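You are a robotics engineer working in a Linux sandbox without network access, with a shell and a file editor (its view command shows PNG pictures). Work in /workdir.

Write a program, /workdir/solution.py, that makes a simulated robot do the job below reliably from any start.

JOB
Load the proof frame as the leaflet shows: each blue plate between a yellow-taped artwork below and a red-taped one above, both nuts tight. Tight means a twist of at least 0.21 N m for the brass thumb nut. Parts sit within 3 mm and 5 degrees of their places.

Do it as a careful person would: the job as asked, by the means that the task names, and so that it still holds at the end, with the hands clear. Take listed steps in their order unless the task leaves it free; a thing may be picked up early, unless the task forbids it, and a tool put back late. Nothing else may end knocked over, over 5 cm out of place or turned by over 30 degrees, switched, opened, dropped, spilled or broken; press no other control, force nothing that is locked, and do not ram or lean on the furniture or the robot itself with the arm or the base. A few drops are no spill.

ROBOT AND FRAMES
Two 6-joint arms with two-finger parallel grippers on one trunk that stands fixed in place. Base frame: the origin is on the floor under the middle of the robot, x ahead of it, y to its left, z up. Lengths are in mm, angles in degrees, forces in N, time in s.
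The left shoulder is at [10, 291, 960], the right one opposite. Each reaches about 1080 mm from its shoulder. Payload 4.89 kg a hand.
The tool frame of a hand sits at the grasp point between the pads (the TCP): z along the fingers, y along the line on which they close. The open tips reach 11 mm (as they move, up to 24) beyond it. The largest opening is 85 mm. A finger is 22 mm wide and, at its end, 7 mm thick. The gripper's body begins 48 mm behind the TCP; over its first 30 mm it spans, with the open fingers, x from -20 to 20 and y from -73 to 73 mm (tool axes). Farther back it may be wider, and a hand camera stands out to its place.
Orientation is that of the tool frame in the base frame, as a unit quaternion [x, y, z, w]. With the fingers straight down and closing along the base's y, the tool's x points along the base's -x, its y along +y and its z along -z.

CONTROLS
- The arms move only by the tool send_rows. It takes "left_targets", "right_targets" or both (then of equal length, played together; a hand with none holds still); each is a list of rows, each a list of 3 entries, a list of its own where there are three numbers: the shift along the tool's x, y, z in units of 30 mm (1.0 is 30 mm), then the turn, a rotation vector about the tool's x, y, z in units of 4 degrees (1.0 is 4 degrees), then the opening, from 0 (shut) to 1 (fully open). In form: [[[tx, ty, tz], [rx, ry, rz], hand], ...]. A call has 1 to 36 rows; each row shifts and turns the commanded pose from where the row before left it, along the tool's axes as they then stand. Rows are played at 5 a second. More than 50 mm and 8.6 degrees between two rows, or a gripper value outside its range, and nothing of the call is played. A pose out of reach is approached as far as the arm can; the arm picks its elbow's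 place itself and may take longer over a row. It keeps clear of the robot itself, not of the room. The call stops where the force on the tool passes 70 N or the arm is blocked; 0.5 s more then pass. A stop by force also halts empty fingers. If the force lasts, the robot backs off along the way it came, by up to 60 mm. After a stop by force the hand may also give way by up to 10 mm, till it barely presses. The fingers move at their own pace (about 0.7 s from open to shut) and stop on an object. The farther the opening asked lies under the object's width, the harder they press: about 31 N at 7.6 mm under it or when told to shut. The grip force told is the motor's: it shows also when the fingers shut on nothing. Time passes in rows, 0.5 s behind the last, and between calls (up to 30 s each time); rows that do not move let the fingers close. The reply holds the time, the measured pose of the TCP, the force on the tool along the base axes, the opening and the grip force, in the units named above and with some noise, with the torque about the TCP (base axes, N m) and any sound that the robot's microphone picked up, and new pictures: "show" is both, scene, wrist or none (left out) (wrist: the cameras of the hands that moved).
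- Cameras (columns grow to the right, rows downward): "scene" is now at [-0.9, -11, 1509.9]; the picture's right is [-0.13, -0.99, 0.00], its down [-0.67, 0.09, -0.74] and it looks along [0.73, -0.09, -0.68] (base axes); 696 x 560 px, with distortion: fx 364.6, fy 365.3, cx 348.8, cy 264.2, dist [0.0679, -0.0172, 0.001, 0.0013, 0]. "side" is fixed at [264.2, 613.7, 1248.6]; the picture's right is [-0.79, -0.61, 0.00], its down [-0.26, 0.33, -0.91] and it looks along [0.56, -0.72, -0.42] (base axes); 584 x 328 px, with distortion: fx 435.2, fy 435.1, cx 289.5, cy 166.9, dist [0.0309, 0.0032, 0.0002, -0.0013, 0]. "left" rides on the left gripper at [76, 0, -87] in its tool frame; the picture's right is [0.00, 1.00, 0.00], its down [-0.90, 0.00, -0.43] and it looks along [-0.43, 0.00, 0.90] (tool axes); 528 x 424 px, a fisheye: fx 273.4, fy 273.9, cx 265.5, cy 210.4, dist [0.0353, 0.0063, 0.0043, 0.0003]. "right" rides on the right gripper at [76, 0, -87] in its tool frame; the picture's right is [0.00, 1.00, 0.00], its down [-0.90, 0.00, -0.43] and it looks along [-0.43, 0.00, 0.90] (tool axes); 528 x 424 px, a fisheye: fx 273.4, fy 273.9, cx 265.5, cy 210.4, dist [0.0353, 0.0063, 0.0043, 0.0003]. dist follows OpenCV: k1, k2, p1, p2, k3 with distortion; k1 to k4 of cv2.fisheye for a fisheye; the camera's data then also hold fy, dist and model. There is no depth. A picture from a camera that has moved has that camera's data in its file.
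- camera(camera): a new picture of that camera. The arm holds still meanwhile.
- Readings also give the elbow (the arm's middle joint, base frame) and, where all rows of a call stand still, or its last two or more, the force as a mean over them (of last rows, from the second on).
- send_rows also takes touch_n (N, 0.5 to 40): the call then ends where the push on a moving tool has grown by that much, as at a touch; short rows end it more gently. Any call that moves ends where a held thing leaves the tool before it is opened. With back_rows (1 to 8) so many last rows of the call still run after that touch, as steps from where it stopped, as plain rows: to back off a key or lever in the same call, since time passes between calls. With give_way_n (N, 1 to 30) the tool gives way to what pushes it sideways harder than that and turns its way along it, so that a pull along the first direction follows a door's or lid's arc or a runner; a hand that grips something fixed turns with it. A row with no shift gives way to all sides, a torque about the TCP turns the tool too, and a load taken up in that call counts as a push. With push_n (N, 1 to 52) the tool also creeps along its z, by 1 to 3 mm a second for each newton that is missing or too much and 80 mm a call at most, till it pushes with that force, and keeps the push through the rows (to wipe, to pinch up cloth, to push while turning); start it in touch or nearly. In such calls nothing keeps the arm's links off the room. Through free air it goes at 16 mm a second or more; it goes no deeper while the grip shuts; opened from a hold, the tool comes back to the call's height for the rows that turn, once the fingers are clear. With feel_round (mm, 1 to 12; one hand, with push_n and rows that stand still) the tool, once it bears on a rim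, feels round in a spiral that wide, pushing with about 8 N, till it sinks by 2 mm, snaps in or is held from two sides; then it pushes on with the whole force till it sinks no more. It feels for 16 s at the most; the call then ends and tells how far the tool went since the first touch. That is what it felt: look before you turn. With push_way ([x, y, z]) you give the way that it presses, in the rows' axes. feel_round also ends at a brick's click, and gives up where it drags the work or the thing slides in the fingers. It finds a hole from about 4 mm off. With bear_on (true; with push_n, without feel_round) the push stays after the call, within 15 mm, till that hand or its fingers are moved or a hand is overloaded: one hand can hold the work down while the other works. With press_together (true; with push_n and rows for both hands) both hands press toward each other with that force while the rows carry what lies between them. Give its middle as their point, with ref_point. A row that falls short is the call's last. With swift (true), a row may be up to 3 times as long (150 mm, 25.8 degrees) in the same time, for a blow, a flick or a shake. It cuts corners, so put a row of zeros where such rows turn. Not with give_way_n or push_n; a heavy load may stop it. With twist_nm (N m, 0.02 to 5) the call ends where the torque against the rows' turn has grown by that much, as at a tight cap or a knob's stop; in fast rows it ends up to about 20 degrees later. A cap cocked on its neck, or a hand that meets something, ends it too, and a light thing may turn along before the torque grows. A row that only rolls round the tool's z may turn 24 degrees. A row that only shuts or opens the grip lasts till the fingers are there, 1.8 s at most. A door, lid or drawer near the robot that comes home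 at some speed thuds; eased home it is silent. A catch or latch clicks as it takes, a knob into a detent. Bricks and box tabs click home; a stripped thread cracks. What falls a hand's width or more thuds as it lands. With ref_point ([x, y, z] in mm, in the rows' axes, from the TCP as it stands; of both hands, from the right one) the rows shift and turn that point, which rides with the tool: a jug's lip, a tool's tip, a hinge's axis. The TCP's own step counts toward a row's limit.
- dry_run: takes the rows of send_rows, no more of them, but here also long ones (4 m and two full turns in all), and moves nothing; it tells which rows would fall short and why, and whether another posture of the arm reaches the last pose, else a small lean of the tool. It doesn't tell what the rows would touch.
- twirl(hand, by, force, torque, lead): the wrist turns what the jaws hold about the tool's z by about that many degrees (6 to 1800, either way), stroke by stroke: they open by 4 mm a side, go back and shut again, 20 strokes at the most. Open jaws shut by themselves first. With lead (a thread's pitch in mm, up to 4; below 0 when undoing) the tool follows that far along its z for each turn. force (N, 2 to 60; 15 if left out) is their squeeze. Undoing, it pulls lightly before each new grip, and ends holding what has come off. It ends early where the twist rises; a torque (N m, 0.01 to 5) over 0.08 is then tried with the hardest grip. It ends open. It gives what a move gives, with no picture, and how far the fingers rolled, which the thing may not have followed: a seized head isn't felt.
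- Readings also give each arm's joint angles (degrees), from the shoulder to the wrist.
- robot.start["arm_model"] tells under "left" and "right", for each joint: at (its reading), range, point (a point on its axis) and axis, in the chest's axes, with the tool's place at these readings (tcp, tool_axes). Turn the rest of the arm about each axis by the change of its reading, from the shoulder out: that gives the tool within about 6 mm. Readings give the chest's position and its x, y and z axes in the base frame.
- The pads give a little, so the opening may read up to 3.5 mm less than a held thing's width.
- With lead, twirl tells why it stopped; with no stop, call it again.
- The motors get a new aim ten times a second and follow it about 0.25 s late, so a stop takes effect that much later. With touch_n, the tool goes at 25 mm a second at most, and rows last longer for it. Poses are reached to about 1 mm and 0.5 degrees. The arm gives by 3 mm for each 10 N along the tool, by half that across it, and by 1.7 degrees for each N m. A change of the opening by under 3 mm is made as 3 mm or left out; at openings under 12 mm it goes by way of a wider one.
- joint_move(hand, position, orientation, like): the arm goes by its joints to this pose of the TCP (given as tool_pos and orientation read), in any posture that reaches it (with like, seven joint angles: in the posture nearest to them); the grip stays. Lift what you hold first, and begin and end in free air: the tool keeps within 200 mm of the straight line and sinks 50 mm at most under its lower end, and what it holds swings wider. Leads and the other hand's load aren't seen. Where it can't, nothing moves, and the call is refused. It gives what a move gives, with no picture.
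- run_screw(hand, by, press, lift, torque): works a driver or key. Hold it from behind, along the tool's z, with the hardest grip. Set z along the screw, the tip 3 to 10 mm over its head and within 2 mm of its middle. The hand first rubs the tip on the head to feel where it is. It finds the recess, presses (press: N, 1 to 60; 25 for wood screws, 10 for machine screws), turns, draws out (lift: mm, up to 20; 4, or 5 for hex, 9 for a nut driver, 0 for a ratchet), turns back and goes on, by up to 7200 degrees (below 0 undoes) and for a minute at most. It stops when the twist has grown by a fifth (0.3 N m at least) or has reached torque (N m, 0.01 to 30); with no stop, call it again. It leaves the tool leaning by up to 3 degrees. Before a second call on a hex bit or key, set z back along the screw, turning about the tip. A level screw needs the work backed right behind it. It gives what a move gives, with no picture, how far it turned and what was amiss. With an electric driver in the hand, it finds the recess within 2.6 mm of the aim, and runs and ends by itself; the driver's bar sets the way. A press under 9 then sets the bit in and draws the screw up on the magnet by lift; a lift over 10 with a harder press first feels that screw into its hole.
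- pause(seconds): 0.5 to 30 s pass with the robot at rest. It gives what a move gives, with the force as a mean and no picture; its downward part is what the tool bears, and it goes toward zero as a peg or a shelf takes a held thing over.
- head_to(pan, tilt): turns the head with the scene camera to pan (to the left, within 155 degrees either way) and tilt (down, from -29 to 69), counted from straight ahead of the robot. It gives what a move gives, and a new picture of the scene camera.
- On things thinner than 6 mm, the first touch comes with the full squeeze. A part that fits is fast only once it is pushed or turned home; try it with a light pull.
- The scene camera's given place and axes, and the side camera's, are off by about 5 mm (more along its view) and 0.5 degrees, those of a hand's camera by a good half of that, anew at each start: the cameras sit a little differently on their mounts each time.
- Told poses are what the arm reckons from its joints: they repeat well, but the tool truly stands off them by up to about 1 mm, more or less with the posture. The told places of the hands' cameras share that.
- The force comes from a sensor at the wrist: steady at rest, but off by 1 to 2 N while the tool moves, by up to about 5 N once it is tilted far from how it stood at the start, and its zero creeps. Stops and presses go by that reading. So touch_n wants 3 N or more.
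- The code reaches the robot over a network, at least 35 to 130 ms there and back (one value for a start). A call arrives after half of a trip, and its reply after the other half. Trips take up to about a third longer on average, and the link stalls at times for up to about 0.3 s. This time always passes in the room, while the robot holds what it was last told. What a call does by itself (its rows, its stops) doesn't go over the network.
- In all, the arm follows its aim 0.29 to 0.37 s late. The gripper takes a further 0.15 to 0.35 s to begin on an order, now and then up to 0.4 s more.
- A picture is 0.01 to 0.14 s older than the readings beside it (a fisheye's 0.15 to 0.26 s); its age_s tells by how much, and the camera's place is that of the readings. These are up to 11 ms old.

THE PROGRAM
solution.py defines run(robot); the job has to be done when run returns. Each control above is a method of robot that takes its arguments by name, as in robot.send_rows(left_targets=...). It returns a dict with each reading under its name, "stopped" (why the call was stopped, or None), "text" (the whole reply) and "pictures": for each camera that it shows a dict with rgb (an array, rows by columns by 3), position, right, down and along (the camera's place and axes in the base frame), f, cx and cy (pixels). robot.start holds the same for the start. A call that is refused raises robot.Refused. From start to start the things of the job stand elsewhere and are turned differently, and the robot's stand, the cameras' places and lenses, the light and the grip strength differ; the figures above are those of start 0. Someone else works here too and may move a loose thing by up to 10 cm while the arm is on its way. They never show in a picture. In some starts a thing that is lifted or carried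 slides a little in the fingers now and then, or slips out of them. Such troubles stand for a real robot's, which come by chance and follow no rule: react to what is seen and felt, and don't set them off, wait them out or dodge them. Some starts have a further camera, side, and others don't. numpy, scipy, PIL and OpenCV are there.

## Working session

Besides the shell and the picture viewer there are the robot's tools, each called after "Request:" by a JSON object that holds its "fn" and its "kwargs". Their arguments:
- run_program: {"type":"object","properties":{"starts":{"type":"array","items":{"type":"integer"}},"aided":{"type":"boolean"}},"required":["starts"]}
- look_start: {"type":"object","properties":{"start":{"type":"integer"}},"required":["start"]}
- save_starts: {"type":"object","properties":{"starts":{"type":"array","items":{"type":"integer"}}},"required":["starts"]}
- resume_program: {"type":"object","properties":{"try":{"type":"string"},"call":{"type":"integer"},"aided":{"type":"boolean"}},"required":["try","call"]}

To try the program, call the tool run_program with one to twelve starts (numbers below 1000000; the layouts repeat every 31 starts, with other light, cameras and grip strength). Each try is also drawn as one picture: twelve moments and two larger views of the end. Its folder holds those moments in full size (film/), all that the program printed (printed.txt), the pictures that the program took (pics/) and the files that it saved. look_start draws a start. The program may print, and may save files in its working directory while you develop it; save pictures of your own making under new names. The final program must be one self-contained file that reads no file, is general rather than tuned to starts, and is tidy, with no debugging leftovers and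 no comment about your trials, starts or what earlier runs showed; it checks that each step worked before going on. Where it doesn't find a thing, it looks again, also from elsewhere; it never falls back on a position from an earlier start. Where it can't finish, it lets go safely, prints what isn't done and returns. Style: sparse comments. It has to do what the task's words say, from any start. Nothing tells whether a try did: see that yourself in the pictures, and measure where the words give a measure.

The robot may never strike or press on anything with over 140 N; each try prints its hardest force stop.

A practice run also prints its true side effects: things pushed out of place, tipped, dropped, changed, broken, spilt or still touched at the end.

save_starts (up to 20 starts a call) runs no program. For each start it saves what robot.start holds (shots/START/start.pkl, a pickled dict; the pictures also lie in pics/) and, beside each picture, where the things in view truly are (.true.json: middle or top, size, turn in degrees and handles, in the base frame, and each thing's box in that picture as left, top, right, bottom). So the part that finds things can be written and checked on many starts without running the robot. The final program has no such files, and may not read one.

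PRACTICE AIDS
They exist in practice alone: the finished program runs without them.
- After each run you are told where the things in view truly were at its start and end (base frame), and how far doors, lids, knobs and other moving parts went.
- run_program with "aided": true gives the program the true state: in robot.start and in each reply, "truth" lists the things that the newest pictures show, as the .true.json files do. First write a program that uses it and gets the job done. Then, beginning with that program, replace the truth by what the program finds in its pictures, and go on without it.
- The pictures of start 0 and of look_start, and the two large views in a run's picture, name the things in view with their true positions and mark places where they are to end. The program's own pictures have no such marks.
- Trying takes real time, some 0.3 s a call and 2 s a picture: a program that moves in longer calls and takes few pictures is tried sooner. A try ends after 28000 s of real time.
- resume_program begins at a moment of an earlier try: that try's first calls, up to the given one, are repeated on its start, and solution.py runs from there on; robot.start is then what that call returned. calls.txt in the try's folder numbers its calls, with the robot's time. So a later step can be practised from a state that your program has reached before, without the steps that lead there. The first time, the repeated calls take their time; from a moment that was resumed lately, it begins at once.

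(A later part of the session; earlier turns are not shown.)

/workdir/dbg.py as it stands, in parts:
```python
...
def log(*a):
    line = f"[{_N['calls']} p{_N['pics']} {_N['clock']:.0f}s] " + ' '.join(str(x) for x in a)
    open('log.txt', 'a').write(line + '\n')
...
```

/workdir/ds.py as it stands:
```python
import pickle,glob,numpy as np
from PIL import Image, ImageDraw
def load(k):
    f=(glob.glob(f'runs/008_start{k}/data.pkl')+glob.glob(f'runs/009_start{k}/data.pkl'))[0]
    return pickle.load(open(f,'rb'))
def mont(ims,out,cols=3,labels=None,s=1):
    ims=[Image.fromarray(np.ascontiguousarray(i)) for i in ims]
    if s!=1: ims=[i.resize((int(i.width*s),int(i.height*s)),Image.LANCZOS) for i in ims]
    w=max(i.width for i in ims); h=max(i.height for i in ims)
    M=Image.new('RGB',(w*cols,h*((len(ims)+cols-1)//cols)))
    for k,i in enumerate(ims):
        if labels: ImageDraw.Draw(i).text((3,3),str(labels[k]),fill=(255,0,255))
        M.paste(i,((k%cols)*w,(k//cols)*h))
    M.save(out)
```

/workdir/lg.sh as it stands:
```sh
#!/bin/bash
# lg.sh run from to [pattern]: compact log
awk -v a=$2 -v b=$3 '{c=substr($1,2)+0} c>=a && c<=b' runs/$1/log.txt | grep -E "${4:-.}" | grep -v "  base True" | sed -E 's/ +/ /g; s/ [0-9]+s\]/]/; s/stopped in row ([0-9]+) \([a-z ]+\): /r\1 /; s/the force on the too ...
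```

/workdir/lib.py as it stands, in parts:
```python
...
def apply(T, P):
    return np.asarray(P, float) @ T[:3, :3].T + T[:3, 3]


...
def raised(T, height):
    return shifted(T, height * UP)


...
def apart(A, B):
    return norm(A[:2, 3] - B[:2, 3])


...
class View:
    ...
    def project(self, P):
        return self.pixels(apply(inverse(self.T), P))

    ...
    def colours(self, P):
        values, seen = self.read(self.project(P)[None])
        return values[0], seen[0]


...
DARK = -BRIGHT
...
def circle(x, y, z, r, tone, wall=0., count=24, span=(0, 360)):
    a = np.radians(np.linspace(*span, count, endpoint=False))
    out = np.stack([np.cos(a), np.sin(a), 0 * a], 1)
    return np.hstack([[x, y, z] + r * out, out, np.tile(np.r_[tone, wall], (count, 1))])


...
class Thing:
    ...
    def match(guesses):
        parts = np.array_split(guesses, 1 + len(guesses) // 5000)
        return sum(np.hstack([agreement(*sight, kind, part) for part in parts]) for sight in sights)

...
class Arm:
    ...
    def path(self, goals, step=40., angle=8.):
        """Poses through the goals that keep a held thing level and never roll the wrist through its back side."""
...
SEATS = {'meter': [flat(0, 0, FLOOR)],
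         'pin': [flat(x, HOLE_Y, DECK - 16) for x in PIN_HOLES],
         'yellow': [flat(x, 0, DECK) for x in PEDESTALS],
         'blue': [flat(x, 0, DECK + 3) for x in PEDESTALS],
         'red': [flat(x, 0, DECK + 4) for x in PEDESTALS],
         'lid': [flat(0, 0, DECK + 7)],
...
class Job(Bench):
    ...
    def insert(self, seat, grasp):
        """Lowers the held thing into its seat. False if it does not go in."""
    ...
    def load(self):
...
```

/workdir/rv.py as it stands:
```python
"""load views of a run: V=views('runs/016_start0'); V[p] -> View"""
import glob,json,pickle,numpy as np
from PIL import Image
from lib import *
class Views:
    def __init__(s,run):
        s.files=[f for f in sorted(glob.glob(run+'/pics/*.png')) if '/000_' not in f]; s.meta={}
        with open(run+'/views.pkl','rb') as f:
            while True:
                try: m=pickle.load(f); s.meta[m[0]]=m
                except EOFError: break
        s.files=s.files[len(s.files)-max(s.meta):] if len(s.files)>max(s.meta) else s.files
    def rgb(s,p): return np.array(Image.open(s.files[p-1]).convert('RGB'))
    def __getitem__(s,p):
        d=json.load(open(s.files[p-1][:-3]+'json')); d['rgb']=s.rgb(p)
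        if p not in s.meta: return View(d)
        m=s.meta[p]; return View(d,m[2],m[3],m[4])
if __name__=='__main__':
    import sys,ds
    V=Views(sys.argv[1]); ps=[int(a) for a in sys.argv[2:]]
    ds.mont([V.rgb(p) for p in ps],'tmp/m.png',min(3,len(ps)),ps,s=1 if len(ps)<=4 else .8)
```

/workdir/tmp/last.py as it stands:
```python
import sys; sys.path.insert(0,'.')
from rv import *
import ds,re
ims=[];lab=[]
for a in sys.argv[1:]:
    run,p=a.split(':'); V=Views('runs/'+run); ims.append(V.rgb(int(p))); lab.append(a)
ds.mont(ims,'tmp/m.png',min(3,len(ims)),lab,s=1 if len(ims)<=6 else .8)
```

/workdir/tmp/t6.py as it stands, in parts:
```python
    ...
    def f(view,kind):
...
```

Request:
{"fn": "run_program", "kwargs": {"starts": [93,95,96,97,98,99,100,101,102,104,106,108], "aided": false}}

```text
start 93: the program ran to its end; ended at 1260 s after 475 calls; force stops 0; side effects: none; picture: runs/059_start93/film.png
truly, at the start (base frame, mm): proof frame base middle [812.0, -187.0, 771.0], turned -85.0 degrees; yellow-taped lower artwork middle [696.0, 200.0, 755.0], turned -92.0 degrees; red-taped upper artwork middle [925.0, 184.0, 755.0], turned -91.0 degrees; small blue test plate middle [812.0, 167.0, 754.0], turned -94.0 degrees; register pin middle [700.0, 27.0, 757.0], turned -90.0 degrees; register pin middle [700.0, -18.0, 757.0], turned -90.0 degrees; yellow-taped lower artwork middle [908.0, -485.0, 755.0], turned -89.0 degrees; red-taped upper artwork middle [821.0, -502.0, 755.0], turned -88.0 degrees; small blue test plate middle [723.0, -485.0, 754.0], turned -90.0 degrees; register pin middle [700.0, -63.0, 757.0], turned -90.0 degrees; register pin middle [700.0, -108.0, 757.0], turned -90.0 degrees; orange light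 meter middle [658.0, -408.0, 750.0], turned -165.0 degrees; clear pressure lid middle [940.0, -150.0, 758.0], turned -90.0 degrees; brass thumb nut middle [680.0, -185.0, 747.0], turned 160.0 degrees; brass thumb nut middle [686.0, -337.0, 747.0], turned -113.0 degrees
truly, at the end (base frame, mm): proof frame base middle [812.0, -187.0, 771.0], turned -85.0 degrees; yellow-taped lower artwork middle [803.0, -92.0, 770.0], turned -85.0 degrees; red-taped upper artwork middle [803.0, -92.0, 774.0], turned -85.0 degrees; small blue test plate middle [803.0, -92.0, 772.0], turned -85.0 degrees; register pin middle [814.0, -30.0, 770.0], turned -160.0 degrees; register pin middle [825.0, -152.0, 770.0], turned -40.0 degrees; yellow-taped lower artwork middle [821.0, -282.0, 770.0], turned -85.0 degrees; red-taped upper artwork middle [821.0, -282.0, 774.0], turned -85.0 degrees; small blue test plate middle [821.0, -282.0, 772.0], turned -85.0 degrees; register pin middle [831.0, -219.0, 770.0], turned -141.0 degrees; register pin middle [842.0, -341.0, 770.0], turned 141.0 degrees; orange light meter middle [812.0, -186.0, 763.0], turned 140.0 degrees; clear pressure lid middle [812.0, -186.0, 780.0], turned -85.0 degrees; brass thumb nut middle [796.0, -6.0, 792.0], turned 154.0 degrees; brass thumb nut middle [828.0, -368.0, 792.0], turned -117.0 degrees; red mesh tin middle [755.0, 690.0, 749.0], turned -90.0 degrees
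Trying again: the right arm stopped in row 14 (right hand): the held thing left the tool; the commanded pose is now the measured one
Trying again: the left arm stopped in row 1 (left hand): the held thing left the tool; the commanded pose is now the measured one
Trying again: the left arm stopped in row 3 (left hand): the held thing left the tool; the commanded pose is now the measured one
Trying again: the right arm stopped in row 3 (right hand): the held thing left the tool; the commanded pose is now the measured one
The frame is loaded and both nuts are tight.

start 95: the program ran to its end; ended at 1776 s after 829 calls; force stops 0; side effects: none; picture: runs/059_start95/film.png
truly, at the start (base frame, mm): proof frame base middle [834.0, -142.0, 771.0], turned -91.0 degrees; yellow-taped lower artwork middle [689.0, 252.0, 755.0], turned -97.0 degrees; red-taped upper artwork middle [924.0, 215.0, 755.0], turned -88.0 degrees; small blue test plate middle [822.0, 218.0, 754.0], turned -96.0 degrees; register pin middle [700.0, 77.0, 757.0], turned -90.0 degrees; register pin middle [700.0, 32.0, 757.0], turned -90.0 degrees; yellow-taped lower artwork middle [891.0, -434.0, 755.0], turned -90.0 degrees; red-taped upper artwork middle [809.0, -457.0, 755.0], turned -90.0 degrees; small blue test plate middle [695.0, -455.0, 754.0], turned -92.0 degrees; register pin middle [700.0, -13.0, 757.0], turned -90.0 degrees; register pin middle [700.0, -58.0, 757.0], turned -90.0 degrees; orange light meter middle [735.0, -112.0, 750.0], turned 49.0 degrees; clear pressure lid middle [940.0, -100.0, 758.0], turned -90.0 degrees; brass thumb nut middle [668.0, -158.0, 747.0], turned 167.0 degrees; brass thumb nut middle [735.0, -201.0, 747.0], turned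 -79.0 degrees
truly, at the end (base frame, mm): proof frame base middle [834.0, -142.0, 771.0], turned -91.0 degrees; yellow-taped lower artwork middle [689.0, 252.0, 755.0], turned -97.0 degrees; red-taped upper artwork middle [924.0, 215.0, 755.0], turned -88.0 degrees; small blue test plate middle [822.0, 218.0, 754.0], turned -96.0 degrees; register pin middle [700.0, 77.0, 757.0], turned -90.0 degrees; register pin middle [700.0, 32.0, 757.0], turned -90.0 degrees; yellow-taped lower artwork middle [891.0, -434.0, 755.0], turned -90.0 degrees; red-taped upper artwork middle [809.0, -457.0, 755.0], turned -90.0 degrees; small blue test plate middle [695.0, -455.0, 754.0], turned -92.0 degrees; register pin middle [700.0, -13.0, 757.0], turned -90.0 degrees; register pin middle [848.0, -298.0, 770.0], turned -16.0 degrees; orange light meter middle [834.0, -142.0, 763.0], turned 138.0 degrees; clear pressure lid middle [940.0, -100.0, 758.0], turned -90.0 degrees; brass thumb nut middle [668.0, -158.0, 747.0], turned 167.0 degrees; brass thumb nut middle [735.0, -201.0, 747.0], turned -79.0 degrees
Trying again: the register pin is not in its seat
Trying again: the register pin is not where it was
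Trying again: a register pin is nowhere in sight
Trying again: a register pin is nowhere in sight
Trying again: the register pin is not where it was
Trying again: a register pin is nowhere in sight
Trying again: a register pin is nowhere in sight
Trying again: there is no way to get at the register pin
Trying again: there is no way to get at the register pin
Trying again: there is no way to get at the register pin
Trying again: the grip missed the register pin
Trying again: a register pin is nowhere in sight
Trying again: the grip missed the register pin
Trying again: there is no way to get at the register pin
Trying again: the register pin is not where it was
Trying again: a register pin is nowhere in sight
Trying again: the grip missed the register pin
Stopped: a register pin would not go into its seat
Not done: 4 x register pin, 2 x yellow-taped artwork, 2 x blue plate, 2 x red-taped artwork, 1 x lid, 2 x thumb nut, tightening 2 x thumb nut

start 96: the program ran to its end; ended at 1053 s after 382 calls; force stops 0; side effects: none; picture: runs/059_start96/film.png
truly, at the start (base frame, mm): proof frame base middle [833.0, -79.0, 771.0], turned -93.0 degrees; yellow-taped lower artwork middle [695.0, 176.0, 753.0], turned -86.0 degrees; red-taped upper artwork middle [1019.0, 221.0, 741.0], turned -125.0 degrees; small blue test plate middle [805.0, 247.0, 754.0], turned -89.0 degrees; register pin middle [700.0, 77.0, 757.0], turned -90.0 degrees; register pin middle [700.0, 32.0, 757.0], turned -90.0 degrees; yellow-taped lower artwork middle [933.0, -449.0, 755.0], turned -81.0 degrees; red-taped upper artwork middle [824.0, -378.0, 753.0], turned -87.0 degrees; small blue test plate middle [666.0, -448.0, 754.0], turned -91.0 degrees; register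 pin middle [700.0, -13.0, 757.0], turned -90.0 degrees; register pin middle [700.0, -58.0, 757.0], turned -90.0 degrees; orange light meter middle [660.0, -17.0, 750.0], turned 157.0 degrees; clear pressure lid middle [940.0, -100.0, 758.0], turned -90.0 degrees; brass thumb nut middle [655.0, -86.0, 747.0], turned -79.0 degrees; brass thumb nut middle [673.0, -284.0, 747.0], turned 84.0 degrees
truly, at the end (base frame, mm): proof frame base middle [832.0, -79.0, 771.0], turned -94.0 degrees; yellow-taped lower artwork middle [838.0, 15.0, 770.0], turned -94.0 degrees; red-taped upper artwork middle [838.0, 15.0, 774.0], turned -94.0 degrees; small blue test plate middle [838.0, 15.0, 772.0], turned -94.0 degrees; register pin middle [858.0, 76.0, 770.0], turned -167.0 degrees; register pin middle [850.0, -46.0, 770.0], turned -49.0 degrees; yellow-taped lower artwork middle [826.0, -174.0, 770.0], turned -94.0 degrees; red-taped upper artwork middle [827.0, -174.0, 774.0], turned -94.0 degrees; small blue test plate middle [826.0, -174.0, 772.0], turned -94.0 degrees; register pin middle [846.0, -114.0, 770.0], turned -139.0 degrees; register pin middle [838.0, -236.0, 770.0], turned -4.0 degrees; orange light meter middle [832.0, -80.0, 763.0], turned -117.0 degrees; clear pressure lid middle [832.0, -80.0, 780.0], turned -93.0 degrees; brass thumb nut middle [843.0, 102.0, 792.0], turned -92.0 degrees; brass thumb nut middle [821.0, -261.0, 792.0], turned 69.0 degrees
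The frame is loaded and both nuts are tight.

start 97: the program ran to its end; ended at 1849 s after 936 calls; force stops 0; side effects: none; picture: runs/059_start97/film.png
truly, at the start (base frame, mm): proof frame base middle [814.0, -143.0, 771.0], turned -85.0 degrees; yellow-taped lower artwork middle [709.0, 174.0, 755.0], turned -90.0 degrees; red-taped upper artwork middle [1005.0, 149.0, 741.0], turned -105.0 degrees; small blue test plate middle [792.0, 202.0, 754.0], turned -93.0 degrees; register pin middle [700.0, 27.0, 757.0], turned -90.0 degrees; register pin middle [700.0, -18.0, 757.0], turned -90.0 degrees; yellow-taped lower artwork middle [905.0, -485.0, 755.0], turned -90.0 degrees; red-taped upper artwork middle [790.0, -505.0, 755.0], turned -88.0 degrees; small blue test plate middle [683.0, -499.0, 754.0], turned -89.0 degrees; register pin middle [700.0, -63.0, 757.0], turned -90.0 degrees; register pin middle [700.0, -108.0, 757.0], turned -90.0 degrees; orange light meter middle [665.0, -157.0, 750.0], turned -125.0 degrees; clear pressure lid middle [940.0, -150.0, 758.0], turned -90.0 degrees; brass thumb nut middle [664.0, -221.0, 747.0], turned -79.0 degrees; brass thumb nut middle [658.0, -302.0, 747.0], turned -96.0 degrees
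truly, at the end (base frame, mm): proof frame base middle [814.0, -143.0, 771.0], turned -85.0 degrees; yellow-taped lower artwork middle [709.0, 174.0, 755.0], turned -90.0 degrees; red-taped upper artwork middle [1005.0, 149.0, 741.0], turned -105.0 degrees; small blue test plate middle [792.0, 202.0, 754.0], turned -93.0 degrees; register pin middle [700.0, 27.0, 757.0], turned -90.0 degrees; register pin middle [700.0, -18.0, 757.0], turned -90.0 degrees; yellow-taped lower artwork middle [905.0, -485.0, 755.0], turned -90.0 degrees; red-taped upper artwork middle [790.0, -505.0, 755.0], turned -88.0 degrees; small blue test plate middle [683.0, -499.0, 754.0], turned -89.0 degrees; register pin middle [700.0, -63.0, 757.0], turned -90.0 degrees; register pin middle [844.0, -297.0, 770.0], turned -115.0 degrees; orange light meter middle [814.0, -142.0, 763.0], turned 150.0 degrees; clear pressure lid middle [940.0, -150.0, 758.0], turned -90.0 degrees; brass thumb nut middle [664.0, -221.0, 747.0], turned -79.0 degrees; brass thumb nut middle [658.0, -302.0, 747.0], turned -96.0 degrees; red mesh tin middle [755.0, 690.0, 749.0], turned -90.0 degrees
Trying again: the right arm stopped in row 23 (right hand): the held thing left the tool; the commanded pose is now the measured one
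Trying again: something is in the way of the fingers
Trying again: a register pin is nowhere in sight
Trying again: something is in the way of the fingers
Trying again: the register pin is not in its seat
Trying again: the register pin is not where it was
Trying again: a register pin is nowhere in sight
Trying again: the register pin is not where it was
Trying again: a register pin is nowhere in sight
Trying again: the grip missed the register pin
Trying again: the grip missed the register pin
Trying again: a register pin is nowhere in sight
Trying again: the grip missed the register pin
Trying again: the grip missed the register pin
Trying again: a register pin is nowhere in sight
Trying again: a register pin is nowhere in sight
Stopped: a register pin would not go into its seat
Not done: 4 x register pin, 2 x yellow-taped artwork, 2 x blue plate, 2 x red-taped artwork, 1 x lid, 2 x thumb nut, tightening 2 x thumb nut

start 98: the program ran to its end; ended at 988 s after 348 calls; force stops 0; side effects: none; picture: runs/059_start98/film.png
truly, at the start (base frame, mm): proof frame base middle [819.0, -193.0, 771.0], turned -94.0 degrees; yellow-taped lower artwork middle [698.0, 116.0, 755.0], turned -89.0 degrees; red-taped upper artwork middle [907.0, 118.0, 755.0], turned -88.0 degrees; small blue test plate middle [799.0, 120.0, 754.0], turned -93.0 degrees; register pin middle [700.0, -23.0, 757.0], turned -90.0 degrees; register pin middle [700.0, -68.0, 757.0], turned -90.0 degrees; yellow-taped lower artwork middle [909.0, -519.0, 755.0], turned -88.0 degrees; red-taped upper artwork middle [826.0, -516.0, 755.0], turned -86.0 degrees; small blue test plate middle [710.0, -522.0, 754.0], turned -89.0 degrees; register pin middle [700.0,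 -113.0, 757.0], turned -90.0 degrees; register pin middle [700.0, -158.0, 757.0], turned -90.0 degrees; orange light meter middle [696.0, -405.0, 750.0], turned 39.0 degrees; clear pressure lid middle [940.0, -200.0, 758.0], turned -90.0 degrees; brass thumb nut middle [689.0, -224.0, 747.0], turned -144.0 degrees; brass thumb nut middle [690.0, -317.0, 747.0], turned -166.0 degrees
truly, at the end (base frame, mm): proof frame base middle [819.0, -193.0, 771.0], turned -94.0 degrees; yellow-taped lower artwork middle [825.0, -99.0, 770.0], turned -94.0 degrees; red-taped upper artwork middle [825.0, -99.0, 774.0], turned -94.0 degrees; small blue test plate middle [825.0, -98.0, 772.0], turned -94.0 degrees; register pin middle [845.0, -39.0, 770.0], turned -169.0 degrees; register pin middle [837.0, -160.0, 770.0], turned -49.0 degrees; yellow-taped lower artwork middle [813.0, -288.0, 770.0], turned -94.0 degrees; red-taped upper artwork middle [813.0, -288.0, 774.0], turned -94.0 degrees; small blue test plate middle [813.0, -288.0, 772.0], turned -94.0 degrees; register pin middle [833.0, -228.0, 770.0], turned -139.0 degrees; orange light meter middle [819.0, -193.0, 763.0], turned 125.0 degrees; clear pressure lid middle [819.0, -193.0, 780.0], turned -94.0 degrees; brass thumb nut middle [831.0, -12.0, 792.0], turned -156.0 degrees; brass thumb nut middle [807.0, -375.0, 792.0], turned 175.0 degrees; red mesh tin middle [755.0, 640.0, 749.0], turned -90.0 degrees
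The frame is loaded and both nuts are tight.

start 99: the program ran to its end; ended at 996 s after 355 calls; force stops 0; side effects: none; picture: runs/059_start99/film.png
truly, at the start (base frame, mm): proof frame base middle [868.0, -230.0, 771.0], turned -91.0 degrees; yellow-taped lower artwork middle [744.0, 150.0, 755.0], turned -95.0 degrees; red-taped upper artwork middle [955.0, 135.0, 755.0], turned -90.0 degrees; small blue test plate middle [845.0, 75.0, 752.0], turned -95.0 degrees; register pin middle [750.0, -23.0, 757.0], turned -90.0 degrees; register pin middle [750.0, -68.0, 757.0], turned -90.0 degrees; yellow-taped lower artwork middle [955.0, -535.0, 755.0], turned -90.0 degrees; red-taped upper artwork middle [880.0, -555.0, 755.0], turned -92.0 degrees; small blue test plate middle [740.0, -551.0, 754.0], turned -92.0 degrees; register pin middle [750.0, -113.0, 757.0], turned -90.0 degrees; register pin middle [750.0, -158.0, 757.0], turned -90.0 degrees; orange light meter middle [769.0, -235.0, 750.0], turned -79.0 degrees; clear pressure lid middle [990.0, -200.0, 758.0], turned -90.0 degrees; brass thumb nut middle [772.0, -300.0, 747.0], turned 63.0 degrees; brass thumb nut middle [725.0, -380.0, 747.0], turned 154.0 degrees
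truly, at the end (base frame, mm): proof frame base middle [868.0, -230.0, 771.0], turned -91.0 degrees; yellow-taped lower artwork middle [869.0, -134.0, 770.0], turned -91.0 degrees; red-taped upper artwork middle [869.0, -134.0, 774.0], turned -91.0 degrees; small blue test plate middle [868.0, -134.0, 772.0], turned -91.0 degrees; register pin middle [886.0, -74.0, 770.0], turned -1.0 degrees; register pin middle [884.0, -196.0, 770.0], turned -46.0 degrees; yellow-taped lower artwork middle [867.0, -325.0, 770.0], turned -91.0 degrees; red-taped upper artwork middle [865.0, -325.0, 774.0], turned -91.0 degrees; small blue test plate middle [866.0, -325.0, 772.0], turned -91.0 degrees; register pin middle [883.0, -264.0, 770.0], turned -136.0 degrees; register pin middle [881.0, -386.0, 770.0], turned -16.0 degrees; orange light meter middle [868.0, -229.0, 763.0], turned 10.0 degrees; clear pressure lid middle [867.0, -229.0, 780.0], turned -91.0 degrees; brass thumb nut middle [870.0, -48.0, 792.0], turned 50.0 degrees; brass thumb nut middle [865.0, -412.0, 792.0], turned 142.0 degrees
The frame is loaded and both nuts are tight.

start 100: the program ran to its end; ended at 1218 s after 453 calls; force stops 0; side effects: none; picture: runs/059_start100/film.png
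truly, at the start (base frame, mm): proof frame base middle [814.0, -168.0, 771.0], turned -86.0 degrees; yellow-taped lower artwork middle [733.0, 172.0, 755.0], turned -90.0 degrees; red-taped upper artwork middle [959.0, 202.0, 751.0], turned -91.0 degrees; small blue test plate middle [805.0, 185.0, 754.0], turned -90.0 degrees; register pin middle [700.0, 27.0, 757.0], turned -90.0 degrees; register pin middle [700.0, -18.0, 757.0], turned -90.0 degrees; yellow-taped lower artwork middle [906.0, -469.0, 755.0], turned -93.0 degrees; red-taped upper artwork middle [805.0, -485.0, 755.0], turned -90.0 degrees; small blue test plate middle [727.0, -499.0, 754.0], turned -92.0 degrees; register pin middle [700.0, -63.0, 757.0], turned -90.0 degrees; register pin middle [700.0, -108.0, 757.0], turned -90.0 degrees; orange light meter middle [683.0, -338.0, 750.0], turned 155.0 degrees; clear pressure lid middle [940.0, -150.0, 758.0], turned -90.0 degrees; brass thumb nut middle [704.0, -245.0, 747.0], turned -107.0 degrees; brass thumb nut middle [707.0, -196.0, 747.0], turned -86.0 degrees
truly, at the end (base frame, mm): proof frame base middle [814.0, -168.0, 771.0], turned -86.0 degrees; yellow-taped lower artwork middle [806.0, -73.0, 770.0], turned -86.0 degrees; red-taped upper artwork middle [806.0, -73.0, 774.0], turned -86.0 degrees; small blue test plate middle [807.0, -73.0, 772.0], turned -86.0 degrees; register pin middle [818.0, -11.0, 770.0], turned -161.0 degrees; register pin middle [827.0, -133.0, 770.0], turned -41.0 degrees; yellow-taped lower artwork middle [821.0, -263.0, 770.0], turned -86.0 degrees; red-taped upper artwork middle [821.0, -262.0, 774.0], turned -86.0 degrees; small blue test plate middle [821.0, -263.0, 772.0], turned -86.0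 degrees; register pin middle [832.0, -201.0, 770.0], turned -143.0 degrees; register pin middle [841.0, -323.0, 770.0], turned -176.0 degrees; orange light meter middle [813.0, -169.0, 763.0], turned 69.0 degrees; clear pressure lid middle [814.0, -168.0, 780.0], turned -86.0 degrees; brass thumb nut middle [827.0, -350.0, 792.0], turned -159.0 degrees; brass thumb nut middle [800.0, 13.0, 792.0], turned -92.0 degrees; red mesh tin middle [755.0, 690.0, 749.0], turned -90.0 degrees
Trying again: the right arm stopped in row 9 (right hand): the held thing left the tool; the commanded pose is now the measured one
Trying again: the grip missed the red-taped artwork
Trying again: the grip missed the red-taped artwork
The frame is loaded and both nuts are tight.

start 101: the program ran to its end; ended at 1751 s after 938 calls; force stops 0; side effects: none; picture: runs/059_start101/film.png
truly, at the start (base frame, mm): proof frame base middle [820.0, -142.0, 771.0], turned -92.0 degrees; yellow-taped lower artwork middle [695.0, 204.0, 755.0], turned -94.0 degrees; red-taped upper artwork middle [1017.0, 163.0, 741.0], turned -95.0 degrees; small blue test plate middle [829.0, 151.0, 754.0], turned -90.0 degrees; register pin middle [700.0, 27.0, 757.0], turned -90.0 degrees; register pin middle [700.0, -18.0, 757.0], turned -90.0 degrees; yellow-taped lower artwork middle [929.0, -501.0, 755.0], turned -87.0 degrees; red-taped upper artwork middle [813.0, -464.0, 755.0], turned -88.0 degrees; small blue test plate middle [696.0, -465.0, 754.0], turned -91.0 degrees; register pin middle [700.0, -63.0, 757.0], turned -90.0 degrees; register pin middle [700.0, -108.0, 757.0], turned -90.0 degrees; orange light meter middle [700.0, 72.0, 750.0], turned -20.0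 degrees; clear pressure lid middle [940.0, -150.0, 758.0], turned -90.0 degrees; brass thumb nut middle [681.0, -168.0, 747.0], turned 124.0 degrees; brass thumb nut middle [713.0, -360.0, 747.0], turned -24.0 degrees
truly, at the end (base frame, mm): proof frame base middle [820.0, -142.0, 771.0], turned -92.0 degrees; yellow-taped lower artwork middle [695.0, 204.0, 755.0], turned -94.0 degrees; red-taped upper artwork middle [1017.0, 163.0, 741.0], turned -95.0 degrees; small blue test plate middle [829.0, 151.0, 754.0], turned -90.0 degrees; register pin middle [700.0, 28.0, 757.0], turned -90.0 degrees; register pin middle [700.0, -18.0, 757.0], turned -90.0 degrees; yellow-taped lower artwork middle [929.0, -501.0, 755.0], turned -87.0 degrees; red-taped upper artwork middle [813.0, -464.0, 755.0], turned -88.0 degrees; small blue test plate middle [696.0, -465.0, 754.0], turned -91.0 degrees; register pin middle [700.0, -63.0, 757.0], turned -90.0 degrees; register pin middle [831.0, -298.0, 770.0], turned -17.0 degrees; orange light meter middle [819.0, -142.0, 763.0], turned 68.0 degrees; clear pressure lid middle [940.0, -150.0, 758.0], turned -90.0 degrees; brass thumb nut middle [681.0, -168.0, 747.0], turned 124.0 degrees; brass thumb nut middle [713.0, -360.0, 747.0], turned -24.0 degrees; red mesh tin middle [755.0, 690.0, 749.0], turned -90.0 degrees
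Trying again: the register pin is not in its seat
Trying again: the register pin is not where it was
Trying again: a register pin is nowhere in sight
Trying again: the grip missed the register pin
Trying again: a register pin is nowhere in sight
Trying again: the grip missed the register pin
Trying again: the register pin is not where it was
Trying again: the register pin is not where it was
Trying again: the grip missed the register pin
Trying again: the grip missed the register pin
Trying again: a register pin is nowhere in sight
Trying again: the register pin is not where it was
Trying again: a register pin is nowhere in sight
Trying again: a register pin is nowhere in sight
Trying again: a register pin is nowhere in sight
Trying again: the register pin is not where it was
Trying again: a register pin is nowhere in sight
Stopped: a register pin would not go into its seat
Not done: 4 x register pin, 2 x yellow-taped artwork, 2 x blue plate, 2 x red-taped artwork, 1 x lid, 2 x thumb nut, tightening 2 x thumb nut

start 102: the program ran to its end; ended at 1038 s after 355 calls; force stops 0; side effects: none; picture: runs/059_start102/film.png
truly, at the start (base frame, mm): proof frame base middle [882.0, -67.0, 771.0], turned -90.0 degrees; yellow-taped lower artwork middle [749.0, 254.0, 755.0], turned -88.0 degrees; red-taped upper artwork middle [955.0, 235.0, 755.0], turned -90.0 degrees; small blue test plate middle [870.0, 252.0, 754.0], turned -88.0 degrees; register pin middle [750.0, 77.0, 757.0], turned -90.0 degrees; register pin middle [750.0, 32.0, 757.0], turned -90.0 degrees; yellow-taped lower artwork middle [937.0, -449.0, 755.0], turned -87.0 degrees; red-taped upper artwork middle [856.0, -417.0, 755.0], turned -88.0 degrees; small blue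 test plate middle [778.0, -452.0, 754.0], turned -91.0 degrees; register pin middle [750.0, -13.0, 757.0], turned -90.0 degrees; register pin middle [750.0, -58.0, 757.0], turned -90.0 degrees; orange light meter middle [767.0, -207.0, 750.0], turned 79.0 degrees; clear pressure lid middle [990.0, -100.0, 758.0], turned -90.0 degrees; brass thumb nut middle [747.0, -102.0, 747.0], turned 62.0 degrees; brass thumb nut middle [714.0, -266.0, 747.0], turned -142.0 degrees
truly, at the end (base frame, mm): proof frame base middle [882.0, -67.0, 771.0], turned -90.0 degrees; yellow-taped lower artwork middle [883.0, 29.0, 770.0], turned -90.0 degrees; red-taped upper artwork middle [882.0, 28.0, 774.0], turned -90.0 degrees; small blue test plate middle [882.0, 28.0, 772.0], turned -90.0 degrees; register pin middle [898.0, 89.0, 770.0], turned -165.0 degrees; register pin middle [898.0, -33.0, 770.0], turned -45.0 degrees; yellow-taped lower artwork middle [881.0, -161.0, 770.0], turned -90.0 degrees; red-taped upper artwork middle [881.0, -162.0, 774.0], turned -90.0 degrees; small blue test plate middle [882.0, -161.0, 772.0], turned -90.0 degrees; register pin middle [898.0, -101.0, 770.0], turned -135.0 degrees; register pin middle [898.0, -223.0, 770.0], turned 180.0 degrees; orange light meter middle [881.0, -67.0, 763.0], turned 169.0 degrees; clear pressure lid middle [882.0, -68.0, 780.0], turned -90.0 degrees; brass thumb nut middle [882.0, 115.0, 792.0], turned 110.0 degrees; brass thumb nut middle [882.0, -249.0, 792.0], turned -151.0 degrees
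The frame is loaded and both nuts are tight.

start 104: the program ran to its end; ended at 696 s after 300 calls; force stops 0; side effects: none; picture: runs/059_start104/film.png
truly, at the start (base frame, mm): proof frame base middle [821.0, -279.0, 771.0], turned -94.0 degrees; yellow-taped lower artwork middle [745.0, 67.0, 755.0], turned -88.0 degrees; red-taped upper artwork middle [991.0, 59.0, 741.0], turned -92.0 degrees; small blue test plate middle [820.0, 70.0, 754.0], turned -88.0 degrees; register pin middle [700.0, -73.0, 757.0], turned -90.0 degrees; register pin middle [700.0, -118.0, 757.0], turned -90.0 degrees; yellow-taped lower artwork middle [976.0, -563.0, 741.0], turned -90.0 degrees; red-taped upper artwork middle [860.0, -600.0, 755.0], turned -91.0 degrees; small blue test plate middle [673.0, -561.0, 754.0], turned -101.0 degrees; register pin middle [700.0, -163.0, 757.0], turned -90.0 degrees; register pin middle [700.0, -208.0, 757.0], turned -90.0 degrees; orange light meter middle [647.0, -332.0, 750.0], turned -5.0 degrees; clear pressure lid middle [940.0, -250.0, 758.0], turned -90.0 degrees; brass thumb nut middle [712.0, -330.0, 747.0], turned -94.0 degrees; brass thumb nut middle [668.0, -412.0, 747.0], turned 158.0 degrees
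truly, at the end (base frame, mm): proof frame base middle [821.0, -279.0, 771.0], turned -94.0 degrees; yellow-taped lower artwork middle [829.0, -184.0, 770.0], turned -94.0 degrees; red-taped upper artwork middle [1067.0, 45.0, 741.0], turned -97.0 degrees; small blue test plate middle [828.0, -184.0, 772.0], turned -94.0 degrees; register pin middle [849.0, -125.0, 770.0], turned -5.0 degrees; register pin middle [840.0, -246.0, 770.0], turned -71.0 degrees; yellow-taped lower artwork middle [813.0, -374.0, 770.0], turned -94.0 degrees; red-taped upper artwork middle [813.0, -374.0, 774.0], turned -94.0 degrees; small blue test plate middle [813.0, -374.0, 772.0], turned -94.0 degrees; register pin middle [834.0, -314.0, 770.0], turned -139.0 degrees; register pin middle [825.0, -436.0, 770.0], turned -5.0 degrees; orange light meter middle [821.0, -279.0, 763.0], turned 81.0 degrees; clear pressure lid middle [940.0, -250.0, 758.0], turned -90.0 degrees; brass thumb nut middle [712.0, -330.0, 747.0], turned -94.0 degrees; brass thumb nut middle [668.0, -412.0, 747.0], turned 158.0 degrees; red mesh tin middle [755.0, 590.0, 749.0], turned -90.0 degrees
Trying again: there is no safe way to take the red-taped artwork
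Trying again: there is no safe way to take the red-taped artwork
Trying again: there is no safe way to take the red-taped artwork
Trying again: there is no safe way to take the red-taped artwork
Trying again: there is no safe way to take the red-taped artwork
Trying again: there is no safe way to take the red-taped artwork
Trying again: there is no safe way to take the red-taped artwork
Trying again: there is no safe way to take the red-taped artwork
Trying again: there is no safe way to take the red-taped artwork
Trying again: there is no safe way to take the red-taped artwork
Trying again: there is no safe way to take the red-taped artwork
Trying again: there is no safe way to take the red-taped artwork
Trying again: there is no safe way to take the red-taped artwork
Trying again: there is no safe way to take the red-taped artwork
Trying again: there is no safe way to take the red-taped artwork
Trying again: there is no safe way to take the red-taped artwork
Stopped: a red-taped artwork would not go into its seat
Not done: 1 x red-taped artwork, 1 x lid, 2 x thumb nut, tightening 2 x thumb nut

start 106: the program ran to its end; ended at 1578 s after 903 calls; force stops 0; side effects: none; picture: runs/059_start106/film.png
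truly, at the start (base frame, mm): proof frame base middle [823.0, -138.0, 771.0], turned -92.0 degrees; yellow-taped lower artwork middle [689.0, 206.0, 755.0], turned -89.0 degrees; red-taped upper artwork middle [893.0, 164.0, 755.0], turned -89.0 degrees; small blue test plate middle [811.0, 168.0, 754.0], turned -90.0 degrees; register pin middle [700.0, 27.0, 757.0], turned -90.0 degrees; register pin middle [700.0, -18.0, 757.0], turned -90.0 degrees; yellow-taped lower artwork middle [926.0, -503.0, 755.0], turned -92.0 degrees; red-taped upper artwork middle [821.0, -497.0, 755.0], turned -90.0 degrees; small blue test plate middle [691.0, -505.0, 754.0], turned -81.0 degrees; register pin middle [700.0, -63.0, 757.0], turned -90.0 degrees; register pin middle [700.0, -108.0, 757.0], turned -90.0 degrees; orange light meter middle [657.0, -237.0, 750.0], turned -58.0 degrees; clear pressure lid middle [940.0, -150.0, 758.0], turned -90.0 degrees; brass thumb nut middle [701.0, -163.0, 747.0], turned -46.0 degrees; brass thumb nut middle [726.0, -380.0, 747.0], turned -96.0 degrees
truly, at the end (base frame, mm): proof frame base middle [823.0, -138.0, 771.0], turned -92.0 degrees; yellow-taped lower artwork middle [689.0, 206.0, 755.0], turned -89.0 degrees; red-taped upper artwork middle [893.0, 164.0, 755.0], turned -89.0 degrees; small blue test plate middle [811.0, 168.0, 754.0], turned -90.0 degrees; register pin middle [700.0, 27.0, 757.0], turned -90.0 degrees; register pin middle [700.0, -18.0, 757.0], turned -90.0 degrees; yellow-taped lower artwork middle [926.0, -503.0, 755.0], turned -92.0 degrees; red-taped upper artwork middle [821.0, -497.0, 755.0], turned -90.0 degrees; small blue test plate middle [691.0, -505.0, 754.0], turned -81.0 degrees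; register pin middle [700.0, -63.0, 757.0], turned -90.0 degrees; register pin middle [833.0, -294.0, 770.0], turned -2.0 degrees; orange light meter middle [823.0, -138.0, 763.0], turned 30.0 degrees; clear pressure lid middle [940.0, -150.0, 758.0], turned -90.0 degrees; brass thumb nut middle [701.0, -163.0, 747.0], turned -46.0 degrees; brass thumb nut middle [726.0, -380.0, 747.0], turned -96.0 degrees; red mesh tin middle [755.0, 690.0, 749.0], turned -90.0 degrees
Trying again: the register pin is not in its seat
Trying again: the register pin is not where it was
Trying again: the grip missed the register pin
Trying again: a register pin is nowhere in sight
Trying again: a register pin is nowhere in sight
Trying again: a register pin is nowhere in sight
Trying again: a register pin is nowhere in sight
Trying again: the register pin is not where it was
Trying again: a register pin is nowhere in sight
Trying again: a register pin is nowhere in sight
Trying again: a register pin is nowhere in sight
Trying again: a register pin is nowhere in sight
Trying again: the grip missed the register pin
Trying again: a register pin is nowhere in sight
Trying again: the register pin is not where it was
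Trying again: a register pin is nowhere in sight
Trying again: the grip missed the register pin
Stopped: a register pin would not go into its seat
Not done: 4 x register pin, 2 x yellow-taped artwork, 2 x blue plate, 2 x red-taped artwork, 1 x lid, 2 x thumb nut, tightening 2 x thumb nut

start 108: the program ran to its end; ended at 771 s after 326 calls; force stops 0; side effects: none; picture: runs/059_start108/film.png
truly, at the start (base frame, mm): proof frame base middle [816.0, -275.0, 771.0], turned 93.0 degrees; yellow-taped lower artwork middle [726.0, 70.0, 755.0], turned -87.0 degrees; red-taped upper artwork middle [1001.0, 101.0, 741.0], turned -93.0 degrees; small blue test plate middle [818.0, 69.0, 754.0], turned -92.0 degrees; register pin middle [700.0, -73.0, 757.0], turned -90.0 degrees; register pin middle [700.0, -118.0, 757.0], turned -90.0 degrees; yellow-taped lower artwork middle [1023.0, -567.0, 741.0], turned -72.0 degrees; red-taped upper artwork middle [792.0, -569.0, 755.0], turned -93.0 degrees; small blue test plate middle [689.0, -573.0, 754.0], turned -87.0 degrees; register pin middle [700.0, -163.0, 757.0], turned -90.0 degrees; register pin middle [700.0, -208.0, 757.0], turned -90.0 degrees; orange light meter middle [669.0, -258.0, 750.0], turned -91.0 degrees; clear pressure lid middle [940.0, -250.0, 758.0], turned -90.0 degrees; brass thumb nut middle [687.0, -310.0, 747.0], turned -50.0 degrees; brass thumb nut middle [671.0, -373.0, 747.0], turned -72.0 degrees
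truly, at the end (base frame, mm): proof frame base middle [816.0, -275.0, 771.0], turned 93.0 degrees; yellow-taped lower artwork middle [812.0, -180.0, 770.0], turned 93.0 degrees; red-taped upper artwork middle [1029.0, 40.0, 741.0], turned -92.0 degrees; small blue test plate middle [811.0, -180.0, 772.0], turned 93.0 degrees; register pin middle [792.0, -120.0, 770.0], turned -177.0 degrees; register pin middle [799.0, -242.0, 770.0], turned -132.0 degrees; yellow-taped lower artwork middle [821.0, -370.0, 770.0], turned 93.0 degrees; red-taped upper artwork middle [821.0, -370.0, 774.0], turned 93.0 degrees; small blue test plate middle [821.0, -370.0, 772.0], turned 93.0 degrees; register pin middle [802.0, -310.0, 770.0], turned -42.0 degrees; register pin middle [808.0, -432.0, 770.0], turned -162.0 degrees; orange light meter middle [816.0, -275.0, 763.0], turned 167.0 degrees; clear pressure lid middle [940.0, -250.0, 758.0], turned -90.0 degrees; brass thumb nut middle [687.0, -310.0, 747.0], turned -50.0 degrees; brass thumb nut middle [671.0, -373.0, 747.0], turned -72.0 degrees; red mesh tin middle [755.0, 590.0, 749.0], turned -90.0 degrees
Trying again: there is no safe way to take the red-taped artwork
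Trying again: there is no safe way to take the red-taped artwork
Trying again: there is no safe way to take the red-taped artwork
Trying again: there is no safe way to take the red-taped artwork
Trying again: there is no safe way to take the red-taped artwork
Trying again: there is no safe way to take the red-taped artwork
Trying again: there is no safe way to take the red-taped artwork
Trying again: there is no safe way to take the red-taped artwork
Trying again: there is no safe way to take the red-taped artwork
Trying again: there is no safe way to take the red-taped artwork
Trying again: there is no safe way to take the red-taped artwork
Trying again: there is no safe way to take the red-taped artwork
Trying again: there is no safe way to take the red-taped artwork
Trying again: there is no safe way to take the red-taped artwork
Trying again: there is no safe way to take the red-taped artwork
Trying again: there is no safe way to take the red-taped artwork
Stopped: a red-taped artwork would not go into its seat
Not done: 1 x red-taped artwork, 1 x lid, 2 x thumb nut, tightening 2 x thumb nut
```

```bash
cd /workdir; for r in 95 101 106; do W=200 ./lg.sh 059_start$r 50 75 "plan pin|took|insert|lies" | tail -n +2 | head -4; done; W=200 ./lg.sh 059_start97 50 200 "took|insert|lies|TROUBLE" | head -9; python tmp/last.py 059_start95:24 059_start101:24 059_start106:24
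```

```text
[54 p20] lies_right meter True [0.2 0.1 0 ]
[54 p20] plan pin [700.2 -57.7 740.6] y89.9 t0 -> right c19 [700.2 -57.7 783.6] y0 l[0 0] o25 hold[ 0 0 43] goal [ 846.9 -298.9 753.6] y88.9 t0 end [ 846.9 -298.9 796.6] y89 l[0 0]
[56 p21] plan pin [699.7 -58.2 740.6] y89.9 t0 -> right c19 [699.7 -58.2 783.6] y0 l[0 0] o25 hold[ 0 0 43] goal [ 846.9 -298.9 753.6] y88.9 t0 end [ 846.9 -298.9 796.6] y89 l[0 0]
[63 p22] took pin op 7.9 hold [ 0.2 0 43.4]
[54 p20] lies_right meter True [-0.6 -0.5 0 ]
[54 p20] plan pin [ 700.4 -107 739.5] y90 t0 -> right c18 [ 700.4 -107 782.5] y0 l[0 0] o25 hold[ 0 0 43] goal [ 830.5 -297.7 752.5] y73.1 t0 end [ 830.5 -297.7 795.5] y73 l[0 0]
[56 p21] plan pin [ 699.9 -107.1 739.5] y89.9 t0 -> right c18 [ 699.9 -107.1 782.5] y0 l[0 0] o25 hold[ 0 0 43] goal [ 830.5 -297.7 752.5] y73.1 t0 end [ 830.5 -297.7 795.5] y73 l[0 0]
[63 p22] took pin op 7.9 hold [ 0.2 0 43.5]
[54 p20] lies_right meter True [-0.8 0.2 0 ]
[54 p20] plan pin [ 700.3 -107.2 740 ] y89.9 t0 -> right c19 [ 700.3 -107.2 783 ] y0 l[0 0] o25 hold[ 0 0 43] goal [ 832.4 -294.5 753 ] y87.6 t0 end [ 832.4 -294.5 796 ] y88 l[0 0]
[56 p21] plan pin [ 699.7 -107.3 740 ] y90 t0 -> right c19 [ 699.7 -107.3 783 ] y0 l[0 0] o25 hold[ 0 0 43] goal [ 832.4 -294.5 753 ] y87.6 t0 end [ 832.4 -294.5 796 ] y88 l[0 0]
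[63 p22] took pin op 7.9 hold [ 0.1 0 42.3]
[51 p19] insert True err [-0.8 -0.3 0.5] [-0.2 -0.1 0.2]
[54 p20] lies_right meter True [-0.5 -0.2 0 ]
[63 p22] took pin op 8.1 hold [ 8.2 0 45.9]
[65 p22] TROUBLE the right arm r23 the held thing left the tool
[88 p32] likeliest pin [([784, -315, 757], [0.2, -1, 0]), ([779, -298, 770], [0, 0, 1]), ([664, -158, 757], [0, 0, 1]), ([694, -155, 744], [-0.2, -1, 0]), ([701, -118, 769], [0, 0, 1])]
[116 p38] TROUBLE something is in the way of the fingers
[138 p48] likeliest pin [([784, -315, 757], [0.2, -1, 0]), ([779, -298, 770], [0, 0, 1]), ([664, -158, 757], [0, 0, 1]), ([704, -118, 769], [0, 0, 1]), ([694, -153, 744], [0, -1, 0]), ([786, -333, 770
[174 p57] TROUBLE a register pin is nowhere in sight
[196 p67] likeliest pin [([784, -315, 757], [0.2, -1, 0]), ([779, -298, 770], [0, 0, 1]), ([664, -158, 757], [0, 0, 1]), ([709, -110, 769], [0, 0, 1]), ([694, -155, 744], [-0.2, -1, 0]), ([796, -330, 
```

View /workdir/tmp/m.png

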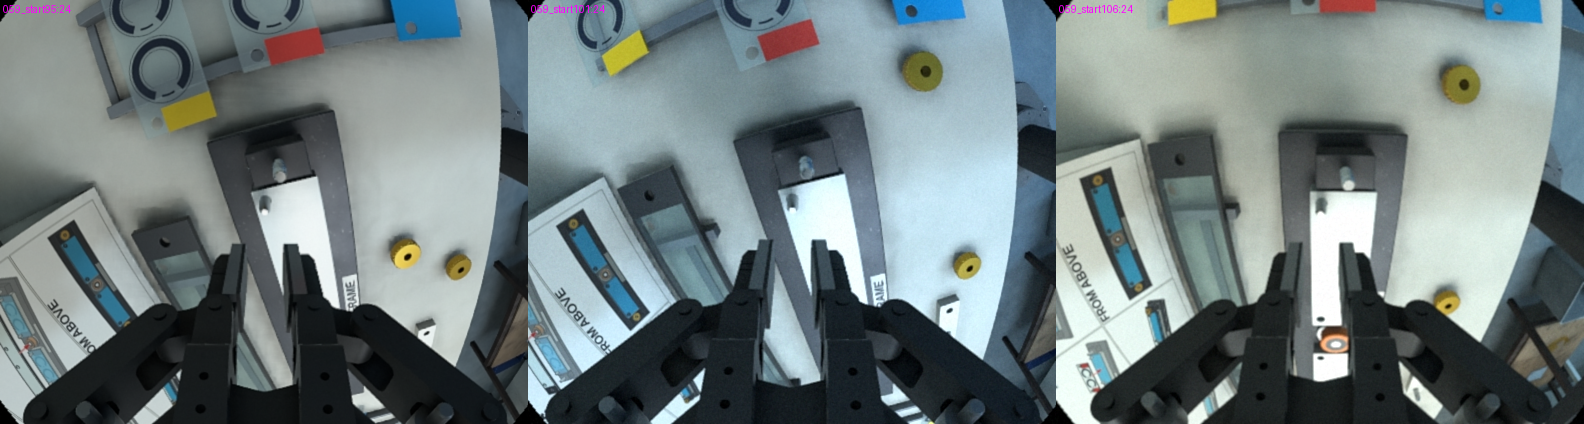

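```bash
cd /workdir && cat > tmp/holes.py <<'E'
import sys; sys.path.insert(0,'.')
from rv import *
import re,ds
data=[]
for run in sorted(sum((glob.glob(f'runs/0{k}_start*') for k in (24,34,35,55,59)),[])):
    V=Views(run); sts=[]
    with open(run+'/states.pkl','rb') as f:
        while True:
            try: sts.append(pickle.load(f))
            except EOFError: break
    seen_false=False
    for l in open(run+'/log.txt'):
        m=re.match(r'\[(\d+) p(\d+) .*lies_right pin (\w+)',l)
        if not m or seen_false: continue
        call,p=int(m[1]),int(m[2]); seen_false=m[3]=='False'
        st=[s for s in sts if s['call']>=call][0]; B=st['base']
        view=V[p]
        seated=[s for k,s in st['seated'] if k=='pin']
        near=min(SEATS['pin'],key=lambda s:apart(B@s,view.tool))
        for seat in SEATS['pin']:
            filled=seat is near or any(apart(seat,s)<1 for s in seated)
            T=raised(B@seat,16)
            if view.colours(apply(T,circle(0,0,0,10,DARK)[:,:3]))[1].all() and apart(T,view.tool)<80:
                data.append((run,p,T,filled,seat is near))
        # the same hole, empty, from the picture before
        v=V[p-1]; T=raised(B@near,16)
        if v.colours(apply(T,circle(0,0,0,7,DARK)[:,:3]))[1].all(): data.append((run,p-1,T,False,True))
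pickle.dump(data,open('tmp/holes.pkl','wb'))
def ratio(view,T):
    inside=np.vstack([circle(0,0,0,r,DARK,count=n)[:,:3] for r,n in ((1.2,6),(2.8,12))])
    return np.median(view.colours(apply(T,inside))[0])/np.percentile(view.colours(apply(T,circle(0,0,0,6.8,DARK)[:,:3]))[0],75)
Vs={r:Views(r) for r in {d[0] for d in data}}
rs=np.array([ratio(Vs[d[0]][d[1]],d[2]) for d in data]); f=np.array([d[3] for d in data])
print(len(data),'filled',f.sum(),np.percentile(rs[f],[0,2,10,50,100]).round(2),'empty',np.percentile(rs[~f],[0,50,90,98,100]).round(2))
def crop(d):
    v=Vs[d[0]][d[1]]; c=v.project(d[2][:3,3]); h=24
    rgb=np.pad(Vs[d[0]].rgb(d[1]),((50,50),(50,50),(0,0)))
    return cv2.resize(rgb[int(c[1])+50-h:int(c[1])+50+h,int(c[0])+50-h:int(c[0])+50+h],None,fx=3,fy=3,interpolation=cv2.INTER_CUBIC)
fi=[i for i in np.argsort(rs) if f[i]]; ei=[i for i in np.argsort(-rs) if not f[i]]
idx=fi[:10]+fi[10::len(fi)//10][:10]+ei[:10]+ei[10::len(ei)//10][:10]
ds.mont([crop(data[i]) for i in idx],'tmp/m.png',10,[f'{rs[i]:.2f}' for i in idx],s=1)
E
python tmp/holes.py; for r in runs/059_*; do grep -h -A3 "took pin" $r/log.txt | grep -E "took pin|left the tool" | grep -B1 "left the tool" | grep took | sed "s|^|$r |"; done; grep -h "took pin" runs/059_*/log.txt | sed -E 's/.*hold//; s/ +/ /g' | tr -d '[]' | awk '{printf "%.0f %.0f\n", ($1<0?-$1:$1), $3}' | sed 's/^-//' | sort | uniq -c | tr '\n' ';'
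```

```text
264 filled 138 [0.15 0.42 0.56 0.64 0.8 ] empty [0.14 0.26 0.36 0.47 0.73]
runs/059_start100 [81 p26 175s]   took pin op 8.0 hold [ 0.   0.  42.6]
runs/059_start93 [63 p22 139s]   took pin op 8.0 hold [-0.2  0.  42.7]
runs/059_start97 [63 p22 141s]   took pin op 8.1 hold [ 8.2  0.  45.9]
      8 0 42;     23 0 43;      4 0 44;      1 1 42;      1 1 43;      1 21 26;      1 21 34;      1 21 8;      1 24 28;      2 8 46;
```

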